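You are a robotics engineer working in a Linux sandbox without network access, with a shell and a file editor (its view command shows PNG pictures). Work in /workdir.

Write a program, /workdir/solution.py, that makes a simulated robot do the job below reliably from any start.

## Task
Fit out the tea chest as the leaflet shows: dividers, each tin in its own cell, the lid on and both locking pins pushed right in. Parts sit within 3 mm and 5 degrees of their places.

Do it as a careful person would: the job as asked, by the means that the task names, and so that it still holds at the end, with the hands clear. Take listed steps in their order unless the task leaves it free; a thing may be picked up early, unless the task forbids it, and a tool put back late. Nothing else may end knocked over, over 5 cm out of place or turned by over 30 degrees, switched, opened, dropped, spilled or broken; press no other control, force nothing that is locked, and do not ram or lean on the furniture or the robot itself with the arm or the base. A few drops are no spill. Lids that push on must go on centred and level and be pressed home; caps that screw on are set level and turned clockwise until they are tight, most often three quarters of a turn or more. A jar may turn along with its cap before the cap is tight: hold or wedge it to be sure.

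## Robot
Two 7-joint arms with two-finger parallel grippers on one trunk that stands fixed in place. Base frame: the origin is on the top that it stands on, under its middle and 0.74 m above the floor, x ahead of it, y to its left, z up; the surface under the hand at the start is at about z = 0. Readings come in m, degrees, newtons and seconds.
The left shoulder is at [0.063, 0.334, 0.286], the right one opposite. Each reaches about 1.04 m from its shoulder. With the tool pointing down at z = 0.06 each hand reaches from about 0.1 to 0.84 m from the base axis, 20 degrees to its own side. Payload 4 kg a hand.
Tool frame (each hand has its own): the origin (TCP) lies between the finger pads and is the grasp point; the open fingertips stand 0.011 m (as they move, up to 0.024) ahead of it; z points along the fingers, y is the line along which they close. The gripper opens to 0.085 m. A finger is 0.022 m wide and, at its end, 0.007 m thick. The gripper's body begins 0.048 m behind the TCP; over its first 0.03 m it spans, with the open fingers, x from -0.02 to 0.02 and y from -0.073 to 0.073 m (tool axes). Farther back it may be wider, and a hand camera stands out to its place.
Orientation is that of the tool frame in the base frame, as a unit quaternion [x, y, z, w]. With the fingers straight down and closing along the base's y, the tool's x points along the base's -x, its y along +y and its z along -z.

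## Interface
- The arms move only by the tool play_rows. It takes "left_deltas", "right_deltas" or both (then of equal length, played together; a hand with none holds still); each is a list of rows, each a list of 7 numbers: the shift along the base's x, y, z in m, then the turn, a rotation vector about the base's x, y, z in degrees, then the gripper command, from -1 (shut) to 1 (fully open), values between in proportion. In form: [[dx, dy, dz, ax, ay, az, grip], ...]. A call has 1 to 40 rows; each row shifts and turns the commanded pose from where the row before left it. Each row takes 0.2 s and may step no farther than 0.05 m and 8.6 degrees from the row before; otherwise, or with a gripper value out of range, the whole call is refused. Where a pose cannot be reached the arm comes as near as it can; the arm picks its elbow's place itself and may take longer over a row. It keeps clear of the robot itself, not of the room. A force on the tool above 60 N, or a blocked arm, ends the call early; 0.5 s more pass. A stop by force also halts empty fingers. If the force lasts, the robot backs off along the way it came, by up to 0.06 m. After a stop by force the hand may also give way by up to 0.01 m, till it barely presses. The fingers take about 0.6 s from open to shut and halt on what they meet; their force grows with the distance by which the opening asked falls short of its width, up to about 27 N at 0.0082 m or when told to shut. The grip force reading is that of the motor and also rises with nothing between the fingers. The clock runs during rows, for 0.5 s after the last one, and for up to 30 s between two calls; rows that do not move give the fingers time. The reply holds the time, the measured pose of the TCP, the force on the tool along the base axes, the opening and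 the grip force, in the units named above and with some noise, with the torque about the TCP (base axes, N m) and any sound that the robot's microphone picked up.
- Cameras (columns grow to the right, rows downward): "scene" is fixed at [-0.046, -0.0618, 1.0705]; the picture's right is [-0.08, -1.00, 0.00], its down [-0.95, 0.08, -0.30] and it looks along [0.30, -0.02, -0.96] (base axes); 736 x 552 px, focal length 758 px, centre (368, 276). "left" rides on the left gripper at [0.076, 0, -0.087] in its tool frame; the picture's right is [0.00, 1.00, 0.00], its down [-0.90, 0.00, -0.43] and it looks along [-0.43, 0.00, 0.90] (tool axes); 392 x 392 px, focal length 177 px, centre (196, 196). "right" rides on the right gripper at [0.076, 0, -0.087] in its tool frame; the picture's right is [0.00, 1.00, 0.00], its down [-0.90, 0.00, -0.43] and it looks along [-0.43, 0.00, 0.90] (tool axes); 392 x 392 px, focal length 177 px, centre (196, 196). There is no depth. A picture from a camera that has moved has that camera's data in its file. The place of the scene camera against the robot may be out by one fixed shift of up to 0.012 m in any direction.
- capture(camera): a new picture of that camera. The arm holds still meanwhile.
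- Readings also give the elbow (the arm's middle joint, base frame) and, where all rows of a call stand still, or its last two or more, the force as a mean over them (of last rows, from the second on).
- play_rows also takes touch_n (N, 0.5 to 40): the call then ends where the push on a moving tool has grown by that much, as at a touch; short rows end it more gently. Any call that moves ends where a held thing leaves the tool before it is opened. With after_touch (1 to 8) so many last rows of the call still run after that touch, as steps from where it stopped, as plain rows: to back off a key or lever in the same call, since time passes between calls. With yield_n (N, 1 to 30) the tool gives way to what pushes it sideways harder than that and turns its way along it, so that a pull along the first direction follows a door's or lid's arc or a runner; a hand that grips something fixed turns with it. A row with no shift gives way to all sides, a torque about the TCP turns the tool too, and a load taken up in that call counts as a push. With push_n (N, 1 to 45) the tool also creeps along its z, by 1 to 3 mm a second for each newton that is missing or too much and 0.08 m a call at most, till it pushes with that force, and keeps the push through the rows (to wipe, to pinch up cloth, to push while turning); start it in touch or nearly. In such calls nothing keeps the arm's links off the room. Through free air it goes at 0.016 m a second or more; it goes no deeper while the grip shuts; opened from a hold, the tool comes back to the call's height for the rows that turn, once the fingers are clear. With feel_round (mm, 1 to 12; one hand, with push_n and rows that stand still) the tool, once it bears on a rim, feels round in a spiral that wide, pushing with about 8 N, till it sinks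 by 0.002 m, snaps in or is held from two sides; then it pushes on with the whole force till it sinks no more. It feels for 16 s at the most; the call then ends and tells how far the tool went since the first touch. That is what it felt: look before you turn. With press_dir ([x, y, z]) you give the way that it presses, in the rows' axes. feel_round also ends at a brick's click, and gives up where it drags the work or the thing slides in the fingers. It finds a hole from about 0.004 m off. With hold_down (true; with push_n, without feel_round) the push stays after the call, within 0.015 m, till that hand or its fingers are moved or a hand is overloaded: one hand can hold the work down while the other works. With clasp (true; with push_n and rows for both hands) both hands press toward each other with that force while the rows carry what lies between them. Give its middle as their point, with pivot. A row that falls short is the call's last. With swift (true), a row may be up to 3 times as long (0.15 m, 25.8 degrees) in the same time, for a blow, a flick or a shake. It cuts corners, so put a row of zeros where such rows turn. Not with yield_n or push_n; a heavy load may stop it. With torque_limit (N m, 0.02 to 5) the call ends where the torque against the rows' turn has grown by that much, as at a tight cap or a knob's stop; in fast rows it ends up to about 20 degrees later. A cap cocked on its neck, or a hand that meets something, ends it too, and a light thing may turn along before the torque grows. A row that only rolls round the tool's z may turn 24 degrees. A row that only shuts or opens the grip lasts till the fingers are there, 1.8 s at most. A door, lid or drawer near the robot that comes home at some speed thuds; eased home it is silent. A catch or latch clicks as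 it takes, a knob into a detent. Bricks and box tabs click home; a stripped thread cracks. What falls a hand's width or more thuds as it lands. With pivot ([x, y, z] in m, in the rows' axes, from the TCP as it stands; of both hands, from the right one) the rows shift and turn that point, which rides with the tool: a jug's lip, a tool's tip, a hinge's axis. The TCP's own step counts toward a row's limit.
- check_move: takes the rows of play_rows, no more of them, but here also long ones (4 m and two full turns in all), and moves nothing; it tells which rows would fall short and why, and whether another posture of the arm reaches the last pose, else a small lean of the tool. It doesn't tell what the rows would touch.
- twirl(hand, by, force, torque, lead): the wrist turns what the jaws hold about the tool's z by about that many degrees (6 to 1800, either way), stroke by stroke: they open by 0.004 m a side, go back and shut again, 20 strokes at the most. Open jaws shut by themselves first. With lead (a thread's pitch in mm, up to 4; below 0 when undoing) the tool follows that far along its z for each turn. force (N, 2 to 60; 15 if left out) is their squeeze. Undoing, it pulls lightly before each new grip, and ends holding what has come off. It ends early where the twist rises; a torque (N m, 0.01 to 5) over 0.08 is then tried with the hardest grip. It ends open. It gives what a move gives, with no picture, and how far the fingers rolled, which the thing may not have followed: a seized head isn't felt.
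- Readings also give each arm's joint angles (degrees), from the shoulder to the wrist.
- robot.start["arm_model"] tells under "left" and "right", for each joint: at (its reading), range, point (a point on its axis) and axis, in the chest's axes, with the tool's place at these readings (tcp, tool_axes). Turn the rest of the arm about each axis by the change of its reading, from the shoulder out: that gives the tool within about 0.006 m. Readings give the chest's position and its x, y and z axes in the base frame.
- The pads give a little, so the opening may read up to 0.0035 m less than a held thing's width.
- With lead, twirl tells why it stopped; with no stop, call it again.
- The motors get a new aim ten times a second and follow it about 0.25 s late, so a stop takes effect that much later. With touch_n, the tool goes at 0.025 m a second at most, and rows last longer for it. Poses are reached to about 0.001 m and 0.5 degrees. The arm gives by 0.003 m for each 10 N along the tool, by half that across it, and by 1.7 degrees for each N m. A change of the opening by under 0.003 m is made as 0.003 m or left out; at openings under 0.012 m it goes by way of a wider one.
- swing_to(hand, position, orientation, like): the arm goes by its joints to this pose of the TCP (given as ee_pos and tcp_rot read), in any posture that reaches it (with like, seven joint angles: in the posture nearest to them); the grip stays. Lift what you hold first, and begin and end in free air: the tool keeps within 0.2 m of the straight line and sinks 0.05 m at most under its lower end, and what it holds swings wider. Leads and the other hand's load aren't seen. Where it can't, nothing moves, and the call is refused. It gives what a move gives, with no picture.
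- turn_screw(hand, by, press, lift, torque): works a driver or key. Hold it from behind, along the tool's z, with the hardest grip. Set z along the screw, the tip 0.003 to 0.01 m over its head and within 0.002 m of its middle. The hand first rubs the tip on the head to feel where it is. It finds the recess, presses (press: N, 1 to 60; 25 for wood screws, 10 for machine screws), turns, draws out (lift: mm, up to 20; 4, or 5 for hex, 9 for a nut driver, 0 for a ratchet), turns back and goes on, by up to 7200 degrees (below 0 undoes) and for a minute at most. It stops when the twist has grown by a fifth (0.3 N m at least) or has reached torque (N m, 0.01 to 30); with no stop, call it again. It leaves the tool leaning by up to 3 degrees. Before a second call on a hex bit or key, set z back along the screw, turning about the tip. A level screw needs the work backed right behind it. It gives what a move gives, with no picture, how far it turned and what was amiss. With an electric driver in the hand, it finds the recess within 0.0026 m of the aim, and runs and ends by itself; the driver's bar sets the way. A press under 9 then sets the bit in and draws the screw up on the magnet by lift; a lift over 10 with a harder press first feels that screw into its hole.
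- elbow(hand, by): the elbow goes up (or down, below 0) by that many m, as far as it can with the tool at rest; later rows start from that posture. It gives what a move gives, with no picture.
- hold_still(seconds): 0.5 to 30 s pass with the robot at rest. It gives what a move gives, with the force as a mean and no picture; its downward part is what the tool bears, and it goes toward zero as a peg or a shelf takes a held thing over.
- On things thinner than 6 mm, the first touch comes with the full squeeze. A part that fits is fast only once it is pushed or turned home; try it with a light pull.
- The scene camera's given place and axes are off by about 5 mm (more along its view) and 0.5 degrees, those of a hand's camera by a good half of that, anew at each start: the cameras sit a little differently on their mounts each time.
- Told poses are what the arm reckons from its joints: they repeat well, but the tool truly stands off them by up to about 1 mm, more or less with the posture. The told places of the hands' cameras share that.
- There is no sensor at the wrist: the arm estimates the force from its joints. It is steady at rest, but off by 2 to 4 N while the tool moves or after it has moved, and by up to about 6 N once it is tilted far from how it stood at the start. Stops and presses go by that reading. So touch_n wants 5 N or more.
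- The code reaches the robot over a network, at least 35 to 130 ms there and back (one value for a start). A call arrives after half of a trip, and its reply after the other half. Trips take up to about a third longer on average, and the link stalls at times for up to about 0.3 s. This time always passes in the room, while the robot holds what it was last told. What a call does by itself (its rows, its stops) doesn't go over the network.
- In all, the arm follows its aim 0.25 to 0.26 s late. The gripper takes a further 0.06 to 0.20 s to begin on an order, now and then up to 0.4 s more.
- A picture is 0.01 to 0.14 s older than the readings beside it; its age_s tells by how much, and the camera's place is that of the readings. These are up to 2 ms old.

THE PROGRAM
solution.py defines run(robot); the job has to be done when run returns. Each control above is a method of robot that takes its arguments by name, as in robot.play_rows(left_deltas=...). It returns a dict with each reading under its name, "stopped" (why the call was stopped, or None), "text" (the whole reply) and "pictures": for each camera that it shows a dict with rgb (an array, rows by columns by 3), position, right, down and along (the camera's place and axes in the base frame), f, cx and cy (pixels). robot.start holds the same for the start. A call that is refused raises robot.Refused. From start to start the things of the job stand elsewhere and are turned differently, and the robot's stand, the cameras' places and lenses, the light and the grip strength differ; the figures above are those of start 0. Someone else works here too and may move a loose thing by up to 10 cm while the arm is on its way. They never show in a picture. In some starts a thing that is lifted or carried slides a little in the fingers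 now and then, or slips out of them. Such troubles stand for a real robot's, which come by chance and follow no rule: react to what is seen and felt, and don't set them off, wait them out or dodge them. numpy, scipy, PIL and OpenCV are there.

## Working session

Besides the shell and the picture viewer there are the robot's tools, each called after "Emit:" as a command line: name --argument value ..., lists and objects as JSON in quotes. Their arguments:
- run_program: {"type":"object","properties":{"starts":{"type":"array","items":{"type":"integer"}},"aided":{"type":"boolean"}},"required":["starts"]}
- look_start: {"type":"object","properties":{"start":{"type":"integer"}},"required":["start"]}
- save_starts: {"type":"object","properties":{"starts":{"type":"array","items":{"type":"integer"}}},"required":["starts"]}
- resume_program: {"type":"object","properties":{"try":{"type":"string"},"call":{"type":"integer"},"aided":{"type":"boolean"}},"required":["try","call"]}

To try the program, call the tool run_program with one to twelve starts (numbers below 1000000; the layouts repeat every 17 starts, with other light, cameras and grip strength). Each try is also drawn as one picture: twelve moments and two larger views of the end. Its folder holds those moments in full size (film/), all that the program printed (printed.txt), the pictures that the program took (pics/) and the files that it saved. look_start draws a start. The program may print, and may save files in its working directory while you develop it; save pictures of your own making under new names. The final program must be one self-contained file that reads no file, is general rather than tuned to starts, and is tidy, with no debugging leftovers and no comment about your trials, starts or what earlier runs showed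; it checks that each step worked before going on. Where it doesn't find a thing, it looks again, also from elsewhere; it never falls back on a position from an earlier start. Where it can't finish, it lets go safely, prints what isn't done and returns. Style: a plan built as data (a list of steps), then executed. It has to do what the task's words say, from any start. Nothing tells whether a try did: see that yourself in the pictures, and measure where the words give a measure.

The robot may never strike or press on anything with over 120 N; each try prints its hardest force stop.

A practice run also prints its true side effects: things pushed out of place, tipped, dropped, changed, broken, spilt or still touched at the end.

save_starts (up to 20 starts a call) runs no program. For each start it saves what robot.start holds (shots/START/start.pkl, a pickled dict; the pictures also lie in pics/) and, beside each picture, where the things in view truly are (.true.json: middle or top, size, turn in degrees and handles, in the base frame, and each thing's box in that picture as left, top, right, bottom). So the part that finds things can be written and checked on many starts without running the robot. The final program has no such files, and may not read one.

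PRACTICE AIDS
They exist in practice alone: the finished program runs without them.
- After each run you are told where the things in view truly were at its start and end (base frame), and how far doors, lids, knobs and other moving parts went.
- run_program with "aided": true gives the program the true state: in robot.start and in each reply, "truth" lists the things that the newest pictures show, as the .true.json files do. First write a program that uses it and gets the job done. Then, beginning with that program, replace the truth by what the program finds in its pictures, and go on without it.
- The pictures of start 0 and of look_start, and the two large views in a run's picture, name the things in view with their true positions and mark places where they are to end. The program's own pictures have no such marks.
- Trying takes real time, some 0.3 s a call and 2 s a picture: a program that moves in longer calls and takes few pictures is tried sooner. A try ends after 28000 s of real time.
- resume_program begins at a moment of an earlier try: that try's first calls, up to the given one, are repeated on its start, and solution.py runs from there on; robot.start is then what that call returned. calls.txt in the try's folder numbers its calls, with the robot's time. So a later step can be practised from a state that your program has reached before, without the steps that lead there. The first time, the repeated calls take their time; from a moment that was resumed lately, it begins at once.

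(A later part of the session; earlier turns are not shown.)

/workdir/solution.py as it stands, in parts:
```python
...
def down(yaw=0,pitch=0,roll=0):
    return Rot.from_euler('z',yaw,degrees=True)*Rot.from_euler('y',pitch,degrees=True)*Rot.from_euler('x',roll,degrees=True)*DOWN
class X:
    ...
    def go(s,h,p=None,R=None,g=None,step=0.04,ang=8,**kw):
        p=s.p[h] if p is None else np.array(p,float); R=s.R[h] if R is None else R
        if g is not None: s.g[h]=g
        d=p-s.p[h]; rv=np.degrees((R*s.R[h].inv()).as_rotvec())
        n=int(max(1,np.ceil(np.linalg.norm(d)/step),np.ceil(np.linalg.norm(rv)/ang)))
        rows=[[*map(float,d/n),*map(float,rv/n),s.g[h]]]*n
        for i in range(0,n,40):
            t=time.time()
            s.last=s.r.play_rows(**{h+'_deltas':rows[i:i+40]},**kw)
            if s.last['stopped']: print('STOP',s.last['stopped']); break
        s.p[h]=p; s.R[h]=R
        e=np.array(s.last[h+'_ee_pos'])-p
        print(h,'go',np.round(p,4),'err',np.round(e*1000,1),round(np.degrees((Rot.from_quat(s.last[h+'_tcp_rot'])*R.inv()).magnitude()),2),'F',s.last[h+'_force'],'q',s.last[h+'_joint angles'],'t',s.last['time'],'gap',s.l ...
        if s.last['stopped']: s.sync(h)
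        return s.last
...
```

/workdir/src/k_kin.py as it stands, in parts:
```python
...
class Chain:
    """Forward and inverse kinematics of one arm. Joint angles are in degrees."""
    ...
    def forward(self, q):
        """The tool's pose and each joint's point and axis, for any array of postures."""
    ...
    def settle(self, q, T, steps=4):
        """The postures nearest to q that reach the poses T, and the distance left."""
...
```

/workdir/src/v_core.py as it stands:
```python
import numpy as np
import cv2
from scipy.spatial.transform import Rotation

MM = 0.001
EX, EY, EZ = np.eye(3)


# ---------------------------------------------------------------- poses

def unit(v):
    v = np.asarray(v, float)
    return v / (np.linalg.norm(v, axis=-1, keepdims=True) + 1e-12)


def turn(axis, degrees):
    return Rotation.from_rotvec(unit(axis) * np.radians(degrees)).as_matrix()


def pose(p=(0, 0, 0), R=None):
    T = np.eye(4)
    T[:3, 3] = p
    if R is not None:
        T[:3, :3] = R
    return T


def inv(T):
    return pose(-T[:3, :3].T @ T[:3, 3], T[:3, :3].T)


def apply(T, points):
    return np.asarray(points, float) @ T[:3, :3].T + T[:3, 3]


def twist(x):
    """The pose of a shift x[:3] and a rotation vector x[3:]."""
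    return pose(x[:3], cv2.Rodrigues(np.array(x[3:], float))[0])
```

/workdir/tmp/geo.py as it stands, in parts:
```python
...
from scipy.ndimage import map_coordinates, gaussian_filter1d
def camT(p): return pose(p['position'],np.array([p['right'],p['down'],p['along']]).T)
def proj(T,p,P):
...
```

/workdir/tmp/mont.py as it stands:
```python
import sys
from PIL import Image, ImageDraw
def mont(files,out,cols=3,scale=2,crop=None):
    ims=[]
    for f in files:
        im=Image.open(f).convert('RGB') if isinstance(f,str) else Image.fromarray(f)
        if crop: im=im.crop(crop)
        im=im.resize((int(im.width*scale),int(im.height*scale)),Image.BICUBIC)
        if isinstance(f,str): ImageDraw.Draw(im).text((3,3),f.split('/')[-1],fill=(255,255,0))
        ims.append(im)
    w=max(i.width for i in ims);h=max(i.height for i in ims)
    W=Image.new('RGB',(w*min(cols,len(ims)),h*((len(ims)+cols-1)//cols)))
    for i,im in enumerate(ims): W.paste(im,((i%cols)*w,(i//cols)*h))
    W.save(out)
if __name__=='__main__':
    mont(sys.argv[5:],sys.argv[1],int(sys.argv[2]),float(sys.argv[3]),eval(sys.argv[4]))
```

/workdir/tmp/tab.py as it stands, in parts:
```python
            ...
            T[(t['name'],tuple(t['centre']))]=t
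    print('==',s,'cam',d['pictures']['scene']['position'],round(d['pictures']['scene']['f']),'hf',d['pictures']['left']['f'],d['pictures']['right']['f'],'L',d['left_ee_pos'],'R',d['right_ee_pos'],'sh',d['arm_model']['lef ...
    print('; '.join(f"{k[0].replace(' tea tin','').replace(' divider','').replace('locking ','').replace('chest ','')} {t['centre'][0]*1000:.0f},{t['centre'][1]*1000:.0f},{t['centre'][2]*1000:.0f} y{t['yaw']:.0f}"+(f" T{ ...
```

```bash
cd /workdir
cat > src/a_head.py <<'E'
"""Fits out the tea chest: four dividers, nine tins, the lid and two locking pins.

All places come from the hand cameras. One arm works while the other is parked overhead.
Lengths are in metres and angles in degrees unless a name or comment says otherwise.
"""
from collections import namedtuple
from functools import lru_cache
from itertools import product

import cv2
import numpy as np
from scipy.ndimage import gaussian_filter1d
from scipy.spatial.transform import Rotation

MM = 0.001
EX, EY, EZ = np.eye(3)
HANDS = ("left", "right")


class Setback(Exception):
    """An attempt went wrong in a way that a fresh look and another attempt may mend."""
E
cat > src/b_geom.py <<'E'


# ---------------------------------------------------------------- geometry

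def unit(v):
    v = np.asarray(v, float)
    return v / (np.linalg.norm(v, axis=-1, keepdims=True) + 1e-12)


def turn(axis, degrees):
    return Rotation.from_rotvec(unit(axis) * np.radians(degrees)).as_matrix()


def pose(p=(0, 0, 0), R=np.eye(3)):
    p, R = np.asarray(p, float), np.asarray(R, float)
    T = np.zeros(np.broadcast_shapes(p.shape[:-1], R.shape[:-2]) + (4, 4))
    T[..., :3, :3], T[..., :3, 3], T[..., 3, 3] = R, p, 1
    return T


def inv(T):
    Rt = np.swapaxes(T[..., :3, :3], -1, -2)
    return pose(-(Rt @ T[..., :3, 3:])[..., 0], Rt)


def apply(T, points):
    """Points moved by one pose, or by each pose of a stack."""
    shift = T[..., None, :3, 3] if np.ndim(points) > 1 else T[..., :3, 3]
    return np.asarray(points, float) @ np.swapaxes(T[..., :3, :3], -1, -2) + shift


def twist(x):
    """The pose made of a shift x[:3] and a rotation vector x[3:] in radians."""
    x = np.array(x, float)
    return pose(x[..., :3], Rotation.from_rotvec(x[..., 3:]).as_matrix())


def untwist(T):
    return np.concatenate([T[..., :3, 3], Rotation.from_matrix(T[..., :3, :3]).as_rotvec()], -1)


def apart(A, B):
    """The distance and the angle between two poses."""
    x = untwist(inv(A) @ B)
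    return np.linalg.norm(x[..., :3], axis=-1), np.degrees(np.linalg.norm(x[..., 3:], axis=-1))


def raised(T, height):
    return pose(np.multiply.outer(height, EZ)) @ T


def heading(T):
    return np.degrees(np.arctan2(T[1, 0], T[0, 0]))


def levelled(T, z):
    return pose([T[0, 3], T[1, 3], z], turn(EZ, heading(T)))


def downward(yaw):
    """The tool's rotation with the fingers straight down."""
    return turn(EZ, yaw) @ np.diag([-1.0, 1.0, -1.0])


Box = namedtuple("Box", "T half radius", defaults=(0.0,))


def block(lo, hi, scale=MM):
    lo, hi = np.multiply(lo, scale), np.multiply(hi, scale)
    return Box(pose((lo + hi) / 2), np.abs(hi - lo) / 2)


def capsule(a, b, radius):
    axis = np.subtract(b, a)
    R = Rotation.align_vectors([unit(axis)], [EZ])[0].as_matrix()
    return Box(pose(np.add(a, b) / 2, R), EZ * np.linalg.norm(axis) / 2, radius)


def moved(T, boxes):
    return [Box(T @ box.T, box.half, box.radius) for box in boxes]


def distance(box, points):
    d = np.abs((points - box.T[:3, 3]) @ box.T[:3, :3]) - box.half
    outside = np.maximum(d, 0)
    return np.sqrt(np.einsum("...i,...i", outside, outside)) + np.minimum(d.max(-1), 0) - box.radius


def clearance(centres, radii, boxes, enough=0.04):
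    """For each set of balls in centres[..., n, 3], the least room that the boxes leave it."""
    least = np.full(centres.shape[:-2], enough)
    flat = centres.reshape(-1, *centres.shape[-2:])
    lo, hi = flat.min(0), flat.max(0)
    reach = np.linalg.norm(hi - lo, axis=1) / 2 + radii + enough
    for box in boxes:
        near = distance(box, (lo + hi) / 2) < reach
        if near.any():
            least = np.minimum(least, (distance(box, centres[..., near, :]) - radii[near]).min(-1))
    return least


def hidden(points, eye, boxes, shrink=0.2 * MM):
    """Which points have a box between them and the eye."""
    result = np.zeros(points.shape[:-1], bool)
    for box in boxes:
        start = (points - box.T[:3, 3]) @ box.T[:3, :3]
        ray = (eye - points) @ box.T[:3, :3] + 1e-12
        half = box.half + box.radius - shrink
        a, b = (-half - start) / ray, (half - start) / ray
        enter, leave = np.minimum(a, b).max(-1), np.maximum(a, b).min(-1)
        result |= (leave > np.maximum(enter, 0)) & (enter < 1)
    return result


def skin(boxes, step):
    """Balls of no radius over the surfaces of the boxes."""
    balls = []
    for box in boxes:
        half = box.half + box.radius
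        grid = np.array(list(product(*[np.linspace(-h, h, 2 + int(2 * h / step)) for h in half])))
        grid = apply(box.T, grid[np.isclose(np.abs(grid), half).any(1)])
        balls.append(np.c_[grid, np.zeros(len(grid))])
    return np.vstack(balls)
E
rm src/v_core.py; mv src/k_kin.py src/e_kin.py
cat > src/c_hand.py <<'E'


# ---------------------------------------------------------------- the robot's body

FULL_GAP = 85 * MM
PAD_HALF_WIDTH = 11 * MM
PAD_LENGTH = 37.5 * MM
MAST = [capsule((0, 0, 0), (0, 0, 0.06), 0.048), block((-110, -28, 75), (78, 28, 118)),
        capsule((0, 0, 0.1), (-0.15, -0.02, 0.71), 0.025), capsule((-0.12, -0.06, 0.82), (-0.12, 0.04, 0.82), 0.08)]


def fingertip(gap):
    """How far the fingertips stand ahead of the TCP at this opening."""
    link = 56.5 * MM
    return 11 * MM + 0.913 * (np.sqrt(link ** 2 - (gap / 2 - 5 * MM) ** 2) - np.sqrt(link ** 2 - (37.5 * MM) ** 2))


def finger_boxes(gap):
    """Pads and finger backs in the tool frame."""
    y, z = gap / 2 / MM, fingertip(gap) / MM
    return [box for s in (1, -1) for box in (block((-11, s * y, z - 37.5), (11, s * (y + 7), z)),
                                             block((-7.5, s * (y + 7), z - 40), (7.5, s * (y + 14), z - 6)))]


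@lru_cache(maxsize=None)
def linkage_balls(gap_mm):
    """Balls (x, y, z, radius) that fill the hand behind its fingers, in the tool frame."""
    y, z, shut = gap_mm / 2, fingertip(gap_mm * MM) / MM, 1 - gap_mm / 85
    knuckle, joint = np.array([y + 7.5, z - 44]), np.array([y + 26, z - 50])
    crank = np.array([62 + 12 * shut - 17 * shut ** 2, -92 + 24 * shut])
    links = [(knuckle, joint, 4, (-7, 7), 7.5), (joint, crank, 6, (-7, 7), 8),
             (knuckle, (12.7, -83), 7, (-13, 0, 13), 7), ((0, -68), (20, -70), 3, (-5, 5), 17),
             ((0, -95), (25, -95), 2, (-8, 8), 28), ((0, -158), (30, -158), 3, (40, 62), 19)]
    balls = [(x, s * p[0], p[1], r) for a, b, n, xs, r in links
             for p in np.linspace(a, b, n) for x in xs for s in (1, -1)]
    balls += [(0, 0, back, 43) for back in range(-125, -311, -23)]
    balls += [(79, 0, -102, 24), (50, 0, -118, 14)]
    return np.array(balls) * MM


@lru_cache(maxsize=None)
def _hand_balls(gap_mm):
    return np.vstack([skin(finger_boxes(gap_mm * MM), 5.6 * MM), linkage_balls(gap_mm)])


def hand_balls(gap):
    return _hand_balls(int(round(gap / MM)))


def room_for(poses, balls, boxes, enough=0.04):
    """The clearance of a body made of balls at each of the poses."""
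    poses = np.asarray(poses)
    if poses.ndim == 2:
        return float(room_for(poses[None], balls, boxes, enough)[0])
    parts = [clearance(apply(poses[i:i + 64], balls[:, :3]), balls[:, 3], boxes, enough)
             for i in range(0, len(poses), 64)]
    return np.concatenate(parts) if parts else np.zeros(0)
E
cat > src/f_arm.py <<'E'


# ---------------------------------------------------------------- moving one arm

SWIVELS = np.array([0.0, 15, -15, 30, -30, 48, -48])
JOINT_WEIGHTS = np.array([1.0, 1.0, 0.7, 0.7, 0.4, 0.4, 0.25])
PARKED = np.array([0.0, -12, 0, 50, 0, 62, 0])
CRUISE_FLOOR = 0.092
LINK_RADII = np.array([0.05, 0.05, 0.05, 0.07, 0.048, 0.045, 0.045, 0.062])


class Slipped(Setback):
    """The held part has left the fingers."""


class Arm:
    """One arm: its readings, its plain moves and its routes past the obstacles."""

    def __init__(self, robot, name, readings):
        self.robot, self.name, self.readings = robot, name, readings
        self.chain = Chain(robot.start["arm_model"][name], np.array(robot.start["chest position"]))
        self.side = np.sign(self.chain.shoulder[1])
        self.opening = FULL_GAP
        self.load = None
        shoulder = self.chain.shoulder
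        self.column = [capsule(shoulder * (1, 1, 0), shoulder, 0.05), capsule(shoulder - 0.03 * EZ, shoulder, 0.07)]

    def read(self, key):
        return np.array(self.readings[f"{self.name}_{key}"], float)

    @property
    def q(self):
        return self.read("joint angles")

    @property
    def T(self):
        return pose(self.read("ee_pos"), Rotation.from_quat(self.read("tcp_rot")).as_matrix())

    @property
    def gap(self):
        return float(self.read("finger_gap"))

    def body(self):
        """The whole arm as an obstacle for the other one."""
        T, points, _ = self.chain.forward(self.q)
        wrist, palm = points[5], apply(T, -0.07 * EZ)
        return self.column + [capsule(points[1], points[3], 0.06), capsule(points[3], wrist, 0.055),
                              capsule(wrist, palm, 0.05), capsule(apply(T, (0.02, 0, -0.15)), palm, 0.08),
                              capsule(palm, T[:3, 3], 0.03)]

    def balls(self):
        """The hand with what it holds, in the tool frame."""
        balls = hand_balls(self.gap)
        return balls if self.load is None else np.vstack([balls, self.load])

    # ---- plain moves

    def call(self, control, **arguments):
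        reply = getattr(self.robot, control)(**arguments)
        self.readings.update({key: value for key, value in reply.items() if key.startswith(HANDS)})
        return reply["stopped"]

    def rows(self, shift, rotation, step, turn_step):
        count = int(max(1, np.ceil(np.linalg.norm(shift) / step), np.ceil(np.linalg.norm(rotation) / turn_step)))
        row = [*(np.asarray(shift) / count), *(np.asarray(rotation) / count), 2 * self.opening / FULL_GAP - 1]
        return [[float(value) for value in row] for _ in range(count)]

    def play(self, rows, **guards):
        for i in range(0, len(rows), 40):
            stopped = self.call("play_rows", **{f"{self.name}_deltas": rows[i:i + 40]}, **guards)
            if stopped:
                return stopped
        return None

    def shift(self, shift, rotation=(0, 0, 0), step=0.02, **guards):
        """A straight move by so much. Returns why it was stopped, if it was."""
        return self.play(self.rows(shift, rotation, step, 5.0), **guards)

    def way_to(self, T):
        now = self.T
        return T[:3, 3] - now[:3, 3], Rotation.from_matrix(T[:3, :3] @ now[:3, :3].T).as_rotvec(degrees=True)

    def move(self, T, step=0.02, **guards):
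        return self.shift(*self.way_to(T), step=step, **guards)

    def move_exactly(self, T, tolerance=0.25 * MM):
        for _ in range(4):
            stopped = self.move(T)
            length, angle = apart(self.T, T)
            if stopped or (length < tolerance and angle < 0.2):
                return stopped
        return None

    def set_gap(self, gap):
        self.opening = float(np.clip(gap, 0, FULL_GAP))
        return self.play(self.rows(np.zeros(3), np.zeros(3), 1, 1) * 2)

    def swing(self, q):
        T = self.chain.forward(q)[0]
        return self.call("swing_to", hand=self.name, position=T[:3, 3].tolist(),
                         orientation=Rotation.from_matrix(T[:3, :3]).as_quat().tolist(), like=q.tolist())

    # ---- postures and routes

    def link_room(self, q, walls):
        """The clearance of the upper arm and the forearm."""
        points = self.chain.forward(q)[1]
        shoulder, elbow, wrist = (points[..., j, None, :] for j in (1, 3, 5))
        t = np.array([0.25, 0.5, 0.75, 1.0])[:, None]
        fore = elbow + t * (wrist - elbow)
        centres = np.concatenate([shoulder + t * (elbow - shoulder), fore], -2)
        return np.minimum(clearance(centres, LINK_RADII, walls), clearance(fore, LINK_RADII[4:], self.column))

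    def postures(self, tracks, walls):
        """For each track of poses, the best posture at its first pose and how awkward the track is.

        The elbow keeps its swivel along a track. A track that cannot be followed costs infinity.
        """
        tracks = np.asarray(tracks)
        q = self.chain.postures(tracks, SWIVELS)
        span = np.linalg.norm(tracks[..., :3, 3] - self.chain.hand * tracks[..., :3, 2] - self.chain.shoulder, axis=-1)
        slack = self.chain.slack(q).min(1)
        fit = (slack > 4) & (np.abs(q[..., 2]) < 125).all(1) & (np.abs(np.diff(q, axis=1)) < 70).all((1, 3))
        fit &= (span < self.chain.upper + self.chain.fore - 0.008).all(1)[:, None]
        room = np.zeros(fit.shape)
        if fit.any():
            room[fit] = self.link_room(np.swapaxes(q, 1, 2)[fit], walls).min(1)
        wrist_slack = 175 - np.abs(q[..., 6]).max(1)
        cost = (np.maximum(0, 16 - slack) / 12 + np.maximum(0, 30 - wrist_slack) / 30 + (0.04 - room) * 30
                + np.tile(np.abs(SWIVELS), 2) / 60 + np.abs(q[:, 0, :, 2]) / 150
                + np.maximum(0, 15 - q[..., 5].min(1)) / 20)
        cost = np.where(fit & (room > 0.012), cost, np.inf)
        best, each = cost.argmin(1), np.arange(len(tracks))
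        return q[each, 0, best], cost[each, best]

    def effort(self, q, start=None):
        return np.linalg.norm((q - (self.q if start is None else start)) * JOINT_WEIGHTS, axis=-1) / 100

    def leg_room(self, a, b, walls, things):
        q = np.linspace(a, b, 3 + int(np.abs((b - a) * np.maximum(JOINT_WEIGHTS, 0.5)).max() / 2))
        hand = room_for(self.chain.forward(q)[0], self.balls(), walls + things + self.column, 0.025)
        return np.minimum(hand, self.link_room(q, walls))

    def detours(self, start, goal):
        yield []
        ends = np.array([start, goal])
        T = self.chain.forward(ends)[0]
        inward = unit((self.chain.shoulder + (0.35, -0.1 * self.side, 0) - T[:, :3, 3]) * (1, 1, 0))
        for height, pull in ((0.03, 0), (0.07, 0.02), (0.12, 0.06), (0.2, 0.12)):
            high = self.chain.settle(ends, pose(height * EZ + pull * inward) @ T, 8)[0]
            middle = high.mean(0)
            top = self.chain.settle(middle, raised(self.chain.forward(middle)[0], height), 8)[0]
            yield from ([high[0]], [high[1]], [high[0], high[1]], [high[0], top, high[1]])
            for swing, lean, bend in ((0, 5, 95), (35, 10, 90), (60, 10, 85), (15, -5, 70)):
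                ready = np.array([-self.side * swing, lean, 0, bend, 0, 80, 0]) * self.chain.signs
                for wrist in (start[6], goal[6]):
                    yield [high[0], np.r_[ready[:6], wrist], high[1]]

    def route(self, goal, walls, things):
        """Postures that lead to the goal with room to spare, or None."""
        start = self.q
        need = [min(0.012, self.leg_room(q, q, walls, things).min() - 2 * MM) for q in (start, goal)]
        for vias in self.detours(start, goal):
            stops = [start, *vias, goal]
            if vias and self.chain.slack(np.array(vias)).min() < 2:
                continue
            needs = [need[0]] + [0.012] * len(vias) + [need[1]]
            if all(self.leg_room(a, b, walls, things).min() > min(m, n)
                   for a, b, m, n in zip(stops, stops[1:], needs, needs[1:])):
                return stops[1:]
        return None

    def travel(self, goal, walls, things):
        """Swings to a posture. False where there is no route or the robot refuses it."""
        stops = self.route(goal, walls, things)
        if stops is None:
            return False
        for stop in stops:
            start = self.q
            count = 1 + int(np.abs(stop - start)[:6].max() / 65)
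            for q in np.linspace(start, stop, count + 1)[1:]:
                try:
                    stopped = self.swing(q)
                except self.robot.Refused:
                    return False
                if stopped:
                    raise Setback(f"the {self.name} arm was stopped on its way: {stopped}")
        return True
E
cat > tmp/rec.py <<'E'


import pickle, os, time as _time, traceback
class Recorder:
    def __init__(s, robot):
        s.r=robot; s.start=robot.start; s.Refused=robot.Refused; s.log=[('start',{},robot.start)]; s.tag=None
    def __getattr__(s,name):
        def f(**kw):
            t=_time.time()
            try: r=getattr(s.r,name)(**kw)
            except s.Refused as e:
                s.log.append((name,kw,{'refused':str(e)})); print('REFUSED',name,str(e)[:200]); raise
            r=dict(r); r['tag']=s.tag; r['real']=_time.time()-t
            s.log.append((name,kw,r))
            if r.get('stopped'): print('   [%d] stopped:'%(len(s.log)-1),r['stopped'][:160])
            return r
        return f
    def save(s): pickle.dump(s.log,open('log.pkl','wb'))
E
cat > tmp/x3.py <<'E'

def run(robot):
    robot=Recorder(robot)
    try: collect(robot)
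    except Exception: traceback.print_exc(); print(traceback.format_exc())
    robot.save(); print(' \n'*800)
def collect(robot):
    rd=dict(robot.start); A={h:Arm(robot,h,rd) for h in HANDS}
    truth={}
    def note(r):
        for t in r.get('truth',[]): truth[(t['name'],round(t['centre'][0],2),round(t['centre'][1],2))]=t
    note(robot.start)
    div=np.mean([t['centre'] for t in truth.values() if 'divider' in t['name']],0)
    c=np.array([div[0]+.005,div[1]+.235,0]); print('chest~',c)
    room=moved(pose(c),[block((400,-900,-100),(600,900,1500)),block((-900,-800,-100),(900,-595,1500)),block((180,-520,0),(400,-260,100)),
         Box(pose((.285,.03,.133),turn(EY,36)),np.array([.012,.23,.175]))])+MAST+[block((-900,-1200,-100),(1200,1200,CRUISE_FLOOR*1000))]
    walls=lambda a:room+[b for o in A.values() if o is not a for b in o.body()]
    def cap(a,tag):
        robot.tag=tag; r=robot.capture(camera=a.name); note(r); robot.tag=None
        M[a.name]=inv(a.T)@pose(r['pictures'][a.name]['position'],np.array([r['pictures'][a.name][k] for k in('right','down','along')]).T)
    M={h:inv(A[h].T)@pose(robot.start['pictures'][h]['position'],np.array([robot.start['pictures'][h][k] for k in('right','down','along')]).T) for h in HANDS}
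    def goto(a,Ts,extra):
        w=walls(a); q,cost=a.postures(Ts[:,None],w); cost=cost+extra+a.effort(q)
        for i in np.argsort(cost)[:300]:
            if not np.isfinite(cost[i]): break
            if room_for(Ts[i],a.balls(),w+a.column)<.015: continue
            g,e=a.chain.settle(q[i],Ts[i]); t0=rd['time'] if 0 else robot.log[-1][2].get('time',0)
            if a.travel(g,w,[]):
                print(a.name,'at',np.round(Ts[i][:3,3],3),'q',np.round(g),'dq',np.round(np.abs(a.q-g).max(),1),'err',np.round(apart(a.T,Ts[i]),4),'t',robot.log[-1][2]['time'],round(robot.log[-1][2]['real'],1)); return Ts[i]
            print('no route')
        print('FAIL',a.name); return None
    def view(a,target,dist,seen,elev=(90,72,58)):
        dirs=np.array([turn(EZ,az)@turn(EY,90-el)@EZ for el in elev for az in (range(0,360,30) if el<90 else [0])])
        Rs=[(turn(EZ,d)@turn(EY,t)@turn(EZ,-d)@downward(y),t) for y in range(0,360,30) for t,d in [(0,0)]+[(t,d) for t in (20,38) for d in range(0,360,60)]]
        R=np.array([r for r,t in Rs]); tl=np.array([t for r,t in Rs])
        eye=target+dist*dirs
        Ts=pose(eye[:,None]-(R@M[a.name][:3,3])[None],R[None]).reshape(-1,4,4); tl=np.tile(tl,len(dirs)); D=np.repeat(dirs,len(R),0)
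        loc=np.einsum('nji,nj->ni',(Ts@M[a.name])[:,:3,:3],-D); u,v=loc[:,0]/loc[:,2],loc[:,1]/loc[:,2]
        ok=(np.abs(u)<.45)&(v<-.03)&(v>-.55)&(loc[:,2]>0)
        ok&=~np.repeat(hidden(np.tile(target,(len(eye),1)),eye,MAST+A['left'].column+A['right'].column),len(R))
        extra=tl/40+np.abs(u)*.5+np.abs(v+.25)*.5
        for s in seen: extra=extra+np.maximum(0,45-np.degrees(np.arccos(np.clip(D@s,-1,1))))/8
        T=goto(a,Ts[ok],extra[ok])
        if T is not None: seen.append(unit((T@M[a.name])[:3,3]-target))
        return T is not None
    def park(a):
        ok=a.travel(np.r_[(PARKED*a.chain.signs)[:6],a.q[6]],walls(a),[]); print('park',a.name,ok,a.q,robot.log[-1][2].get('time'))
    for h in HANDS:
        a=A[h]; a.shift([min(0,.4-a.T[0,3]),0,max(0,.36-a.T[2,3])],step=.04); cap(a,('first',))
    park(A['right'])
    for h in HANDS:
        a=A[h]; s=a.side
        for y,z,tilt in ((0,.2,0),(90,.13,0),(180,.16,0),(270,.13,0),(135,.12,20)):
            R=np.array([downward(y+d)@turn(EY,t) for d in (0,15,-15,30,-30) for t in (tilt,tilt+15,tilt-15)]); ex=np.array([abs(d)/30+abs(t)/20 for d in (0,15,-15,30,-30) for t in (0,15,-15)])
            ray=R@M[h][:3,:3]@unit([0,-.25,1]); Ts=pose(c+.05*EZ-ray*(z+.04)-R@M[h][:3,3],R)
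            if goto(a,Ts,ex*3) is not None: cap(a,('calib',))
        for dx,dy in ((.06,.12),(.06,.35),(-.16,.35),(-.16,.12)):
            if view(a,c+[dx,s*dy,.03],.32,[],(90,75)): cap(a,('survey',))
        for k,t in list(truth.items()):
            p=np.array(t['centre'])
            if (p[1]-c[1])*s>0 and ('tin' in k[0] or 'lid' in k[0]):
                seen=[]
                for i in range(3):
                    if view(a,p+np.random.randn(3)*.004,.19 if 'tin' in k[0] else .24,seen): cap(a,('close',k[0]))
        if h=='right':
            for p in (div+[-.04,0,0],div+[.05,0,0],div+[.12,0,0]):
                seen=[]
                for i in range(2):
                    if view(a,p,.18,seen): cap(a,('rack',))
        park(a)
    robot.tag=('scene',); robot.capture(camera='scene')
E
cat src/a_head.py src/b_geom.py src/c_hand.py src/e_kin.py src/f_arm.py tmp/rec.py tmp/x3.py > solution.py; python3 -c "import solution as s; print(len(s.hand_balls(.04)))"
```

```text
497
```

Emit:
run_program --starts '[0]' --aided true

```text
start 0: the program ran to its end; ended at 334 s after 128 calls; force stops 0; side effects: none; picture: runs/004_start0/film.png
truly, at the start (base frame, m): long divider middle [0.213, -0.365, 0.029], turned -89.0 degrees; short divider middle [0.303, -0.364, 0.029], turned -89.0 degrees; long divider middle [0.258, -0.364, 0.029], turned -89.0 degrees; short divider middle [0.348, -0.363, 0.029], turned -89.0 degrees; red tea tin middle [0.379, -0.479, 0.041], turned -53.0 degrees; blue tea tin middle [0.3, 0.005, 0.019], turned 2.0 degrees; yellow tea tin middle [0.309, -0.477, 0.041], turned 170.0 degrees; green tea tin middle [0.116, 0.064, 0.032], turned -15.0 degrees; black tea tin middle [0.068, -0.452, 0.032], turned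 83.0 degrees; orange tea tin middle [0.065, 0.132, 0.032], turned 180.0 degrees; purple tea tin middle [0.421, 0.071, 0.041], turned -88.0 degrees; white tea tin middle [0.085, 0.225, 0.032], turned -60.0 degrees; pink tea tin middle [0.356, 0.069, 0.041], turned -88.0 degrees; chest lid middle [0.356, 0.214, 0.044], turned -88.0 degrees; locking pin middle [0.403, -0.33, 0.019], turned 91.0 degrees; locking pin middle [0.404, -0.388, 0.019], turned -89.0 degrees
truly, at the end (base frame, m): long divider middle [0.213, -0.365, 0.029], turned -89.0 degrees; short divider middle [0.303, -0.364, 0.029], turned -89.0 degrees; long divider middle [0.258, -0.364, 0.029], turned -89.0 degrees; short divider middle [0.348, -0.363, 0.029], turned -89.0 degrees; red tea tin middle [0.379, -0.479, 0.041], turned -53.0 degrees; blue tea tin middle [0.3, 0.005, 0.019], turned 2.0 degrees; yellow tea tin middle [0.309, -0.477, 0.041], turned 170.0 degrees; green tea tin middle [0.116, 0.064, 0.032], turned -15.0 degrees; black tea tin middle [0.068, -0.452, 0.032], turned 83.0 degrees; orange tea tin middle [0.065, 0.132, 0.032], turned 180.0 degrees; purple tea tin middle [0.421, 0.071, 0.041], turned -88.0 degrees; white tea tin middle [0.085, 0.225, 0.032], turned -60.0 degrees; pink tea tin middle [0.356, 0.069, 0.041], turned -88.0 degrees; chest lid middle [0.356, 0.214, 0.044], turned -88.0 degrees; locking pin middle [0.403, -0.33, 0.019], turned 91.0 degrees; locking pin middle [0.404, -0.388, 0.019], turned -89.0 degrees
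131.  -10.   64.  -67.] dq 3.6 err [0.0006 0.1215] t 278.5 1.6
right at [ 0.066 -0.522  0.14 ] q [-60.   9.   0. 141.  25.  44. 100.] dq 0.9 err [0.0005 0.2148] t 287.7 5.4
right at [ 0.279 -0.43   0.122] q [-25.  11.   0. 138.  -0.  31. 145.] dq 3.2 err [0.0006 0.1621] t 290.9 2.0
right at [ 0.234 -0.364  0.126] q [ -7.  17.   0. 133.   3.  50.   5.] dq 0.4 err [0.0007 0.1794] t 300.0 4.4
right at [ 0.368 -0.43   0.121] q [-18.  19.   0. 124.  -0.  37. 138.] dq 0.8 err [0.0003 0.2562] t 308.6 4.4
right at [ 0.324 -0.364  0.126] q [ -5.  25.   0. 117.   2.  57.   4.] dq 1.6 err [0.0004 0.3744] t 317.3 4.3
right at [ 0.363 -0.298  0.121] q [  6.  17.   0. 128.  -0.  35. -66.] dq 1.9 err [0.0004 0.1507] t 322.8 2.7
right at [ 0.397 -0.37   0.126] q [  7.  27.   0. 113.  20.  54.  39.] dq 1.1 err [0.0004 0.2931] t 330.0 3.2
park right True [  2.1 -12.1   1.   50.2   1.4  61.9  37.9] 333.6
```

```bash
cd /workdir; grep -v '^ *$' runs/004_start0/printed.txt | cut -c1-130 | grep -v ' at ' ; grep ' at ' runs/004_start0/printed.txt | cut -c1-130 | head -12; cat > tmp/sheet.py <<'E'
import sys,pickle; sys.path.insert(0,'/workdir/tmp')
from mont import mont
L=pickle.load(open(sys.argv[1]+'/log.pkl','rb'))
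ims=[r['pictures'][k['camera']]['rgb'][:280] for n,k,r in L if n=='capture' and k['camera']!='scene']
a,b=(int(sys.argv[2]),int(sys.argv[3])) if len(sys.argv)>2 else (0,99)
mont(ims[a:b],'/workdir/tmp/a.png',int(sys.argv[4]) if len(sys.argv)>4 else 8,float(sys.argv[5]) if len(sys.argv)>5 else .5); print(len(ims), sum(r.get('real',0) for n,k,r in L if n=='capture'),sum(r.get('real',0) for n,k,r in L))
E
python3 tmp/sheet.py runs/004_start0
```

```text
chest~ [ 0.2855 -0.129   0.    ]
park right True [  -0.6  -12.    -0.6   50.     0.2   62.2 -148.3] 6.6
FAIL left
park left True [-1.000e-01 -1.190e+01 -2.000e-01  4.970e+01  3.000e-01  6.230e+01
 -1.042e+02] 169.1
FAIL right
park right True [  2.1 -12.1   1.   50.2   1.4  61.9  37.9] 333.6
left at [ 0.315 -0.129  0.199] q [ 61.  34.   0.  79.  -0.  67. 119.] dq 2.7 err [0.0009 0.4132] t 9.4 1.7
left at [ 0.285 -0.086  0.131] q [61. 33.  0. 96.  0. 51. 29.] dq 1.2 err [0.0005 0.2292] t 14.9 3.0
left at [ 0.249 -0.128  0.16 ] q [ 67.  33.   0.  89.  -0.  58. -67.] dq 0.4 err [0.0005 0.1985] t 20.5 3.1
left at [ 0.285 -0.171  0.13 ] q [  66.   42.    0.   79.    0.   59. -156.] dq 2.0 err [0.0008 0.3032] t 25.7 3.0
left at [ 0.345 -0.085  0.264] q [  55.   28.    0.   77.   -0.   75. -145.] dq 0.6 err [0.0006 0.3032] t 27.5 1.1
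left at [0.345 0.145 0.264] q [  33.    7.    0.  107.   -0.   66. -123.] dq 0.6 err [0.0004 0.397 ] t 30.0 1.2
left at [0.198 0.186 0.253] q [  46.  -12.    0.  127.    0.   64. -136.] dq 3.3 err [0.0007 0.397 ] t 31.8 1.1
left at [ 0.128 -0.003  0.253] q [  78.    8.    0.  108.   -0.   64. -138.] dq 2.0 err [1.000e-04 2.816e-01] t 34.1 1.4
left at [ 0.231 -0.036  0.122] q [ 65.  27.   0. 110.  -0.  43. -95.] dq 1.2 err [0.0005 0.2266] t 37.2 1.8
left at [0.297 0.006 0.122] q [ 38.  26.   0. 117. -33.  38. -72.] dq 0.6 err [0.0004 0.0881] t 40.9 1.6
left at [0.298 0.009 0.129] q [55. 38.  0. 91.  2. 71.  4.] dq 1.2 err [0.0005 0.1592] t 46.9 3.0
left at [0.182 0.05  0.119] q [ 66.  17.   0. 128.  -0.  35.  84.] dq 1.3 err [0.0007 0.116 ] t 51.8 2.9
54 21.296510696411133 214.40571093559265
```

View /workdir/tmp/a.png

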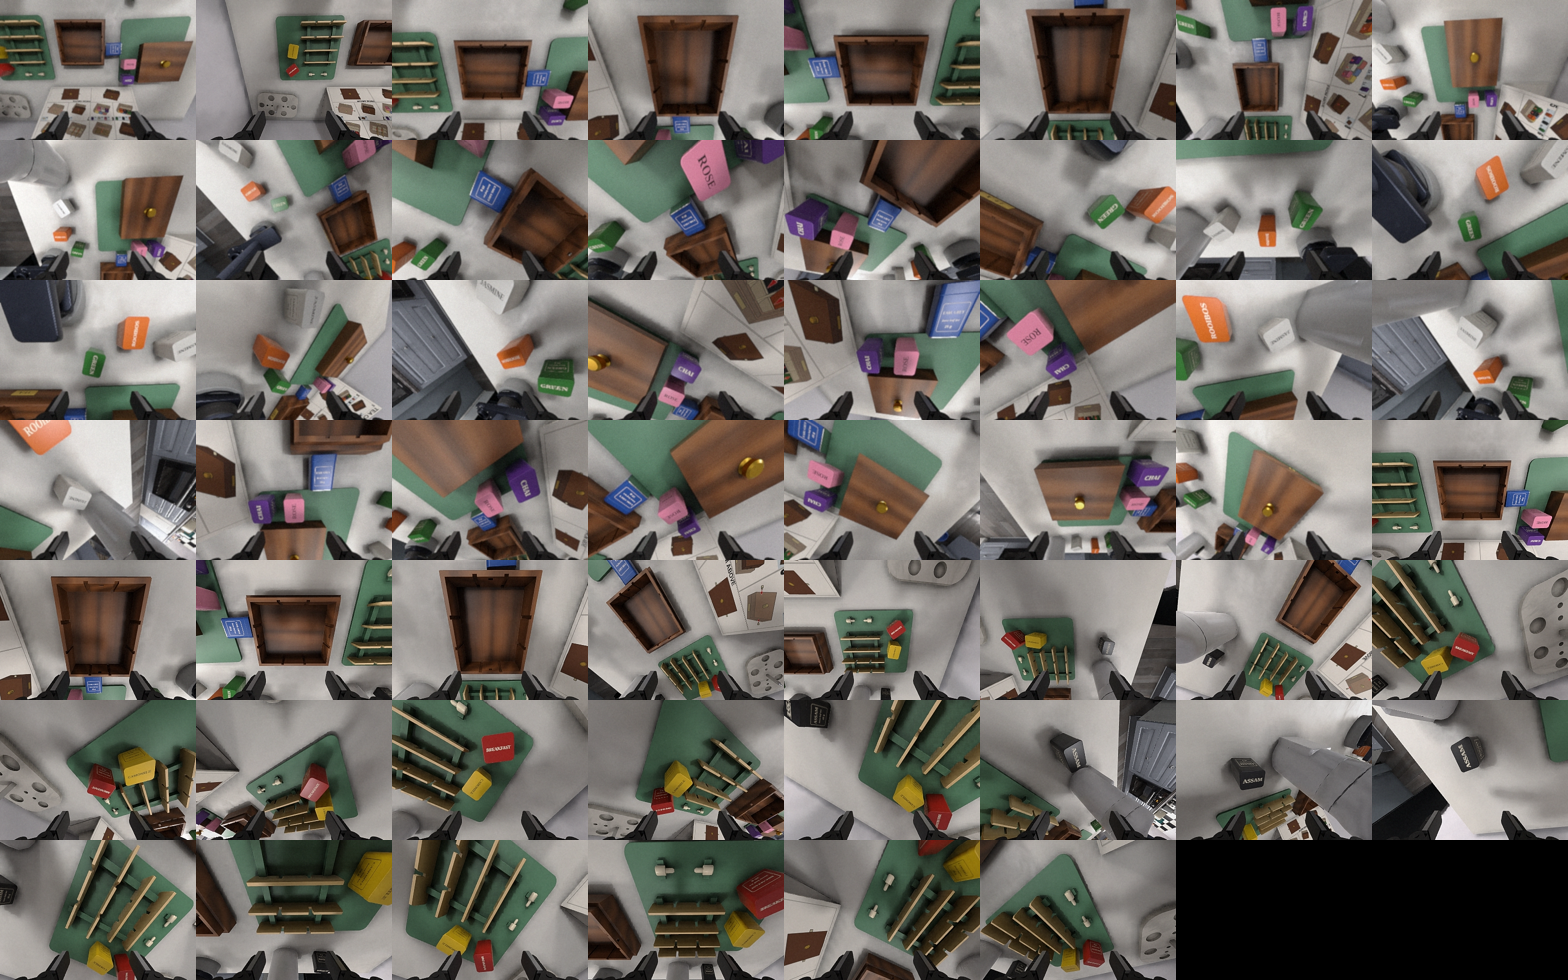

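```bash
cd /workdir
python3 - <<'E'
s=open('tmp/x3.py').read()
s=s.replace("        w=walls(a); q,cost","        k=np.argsort(extra+apart(a.T,Ts)[1]/120)[:500]; Ts=Ts[k]; extra=extra[k]+apart(a.T,Ts)[1]/200\n        w=walls(a); q,cost")
s=s.replace("(135,.12,20)","(135,.17,20)").replace("print(' \\n'*800)","print('ok'+' '*1500+'.')")
open('tmp/x3.py','w').write(s)
E
cat src/a_head.py src/b_geom.py src/c_hand.py src/e_kin.py src/f_arm.py tmp/rec.py tmp/x3.py > solution.py
```

```text
(no output)
```

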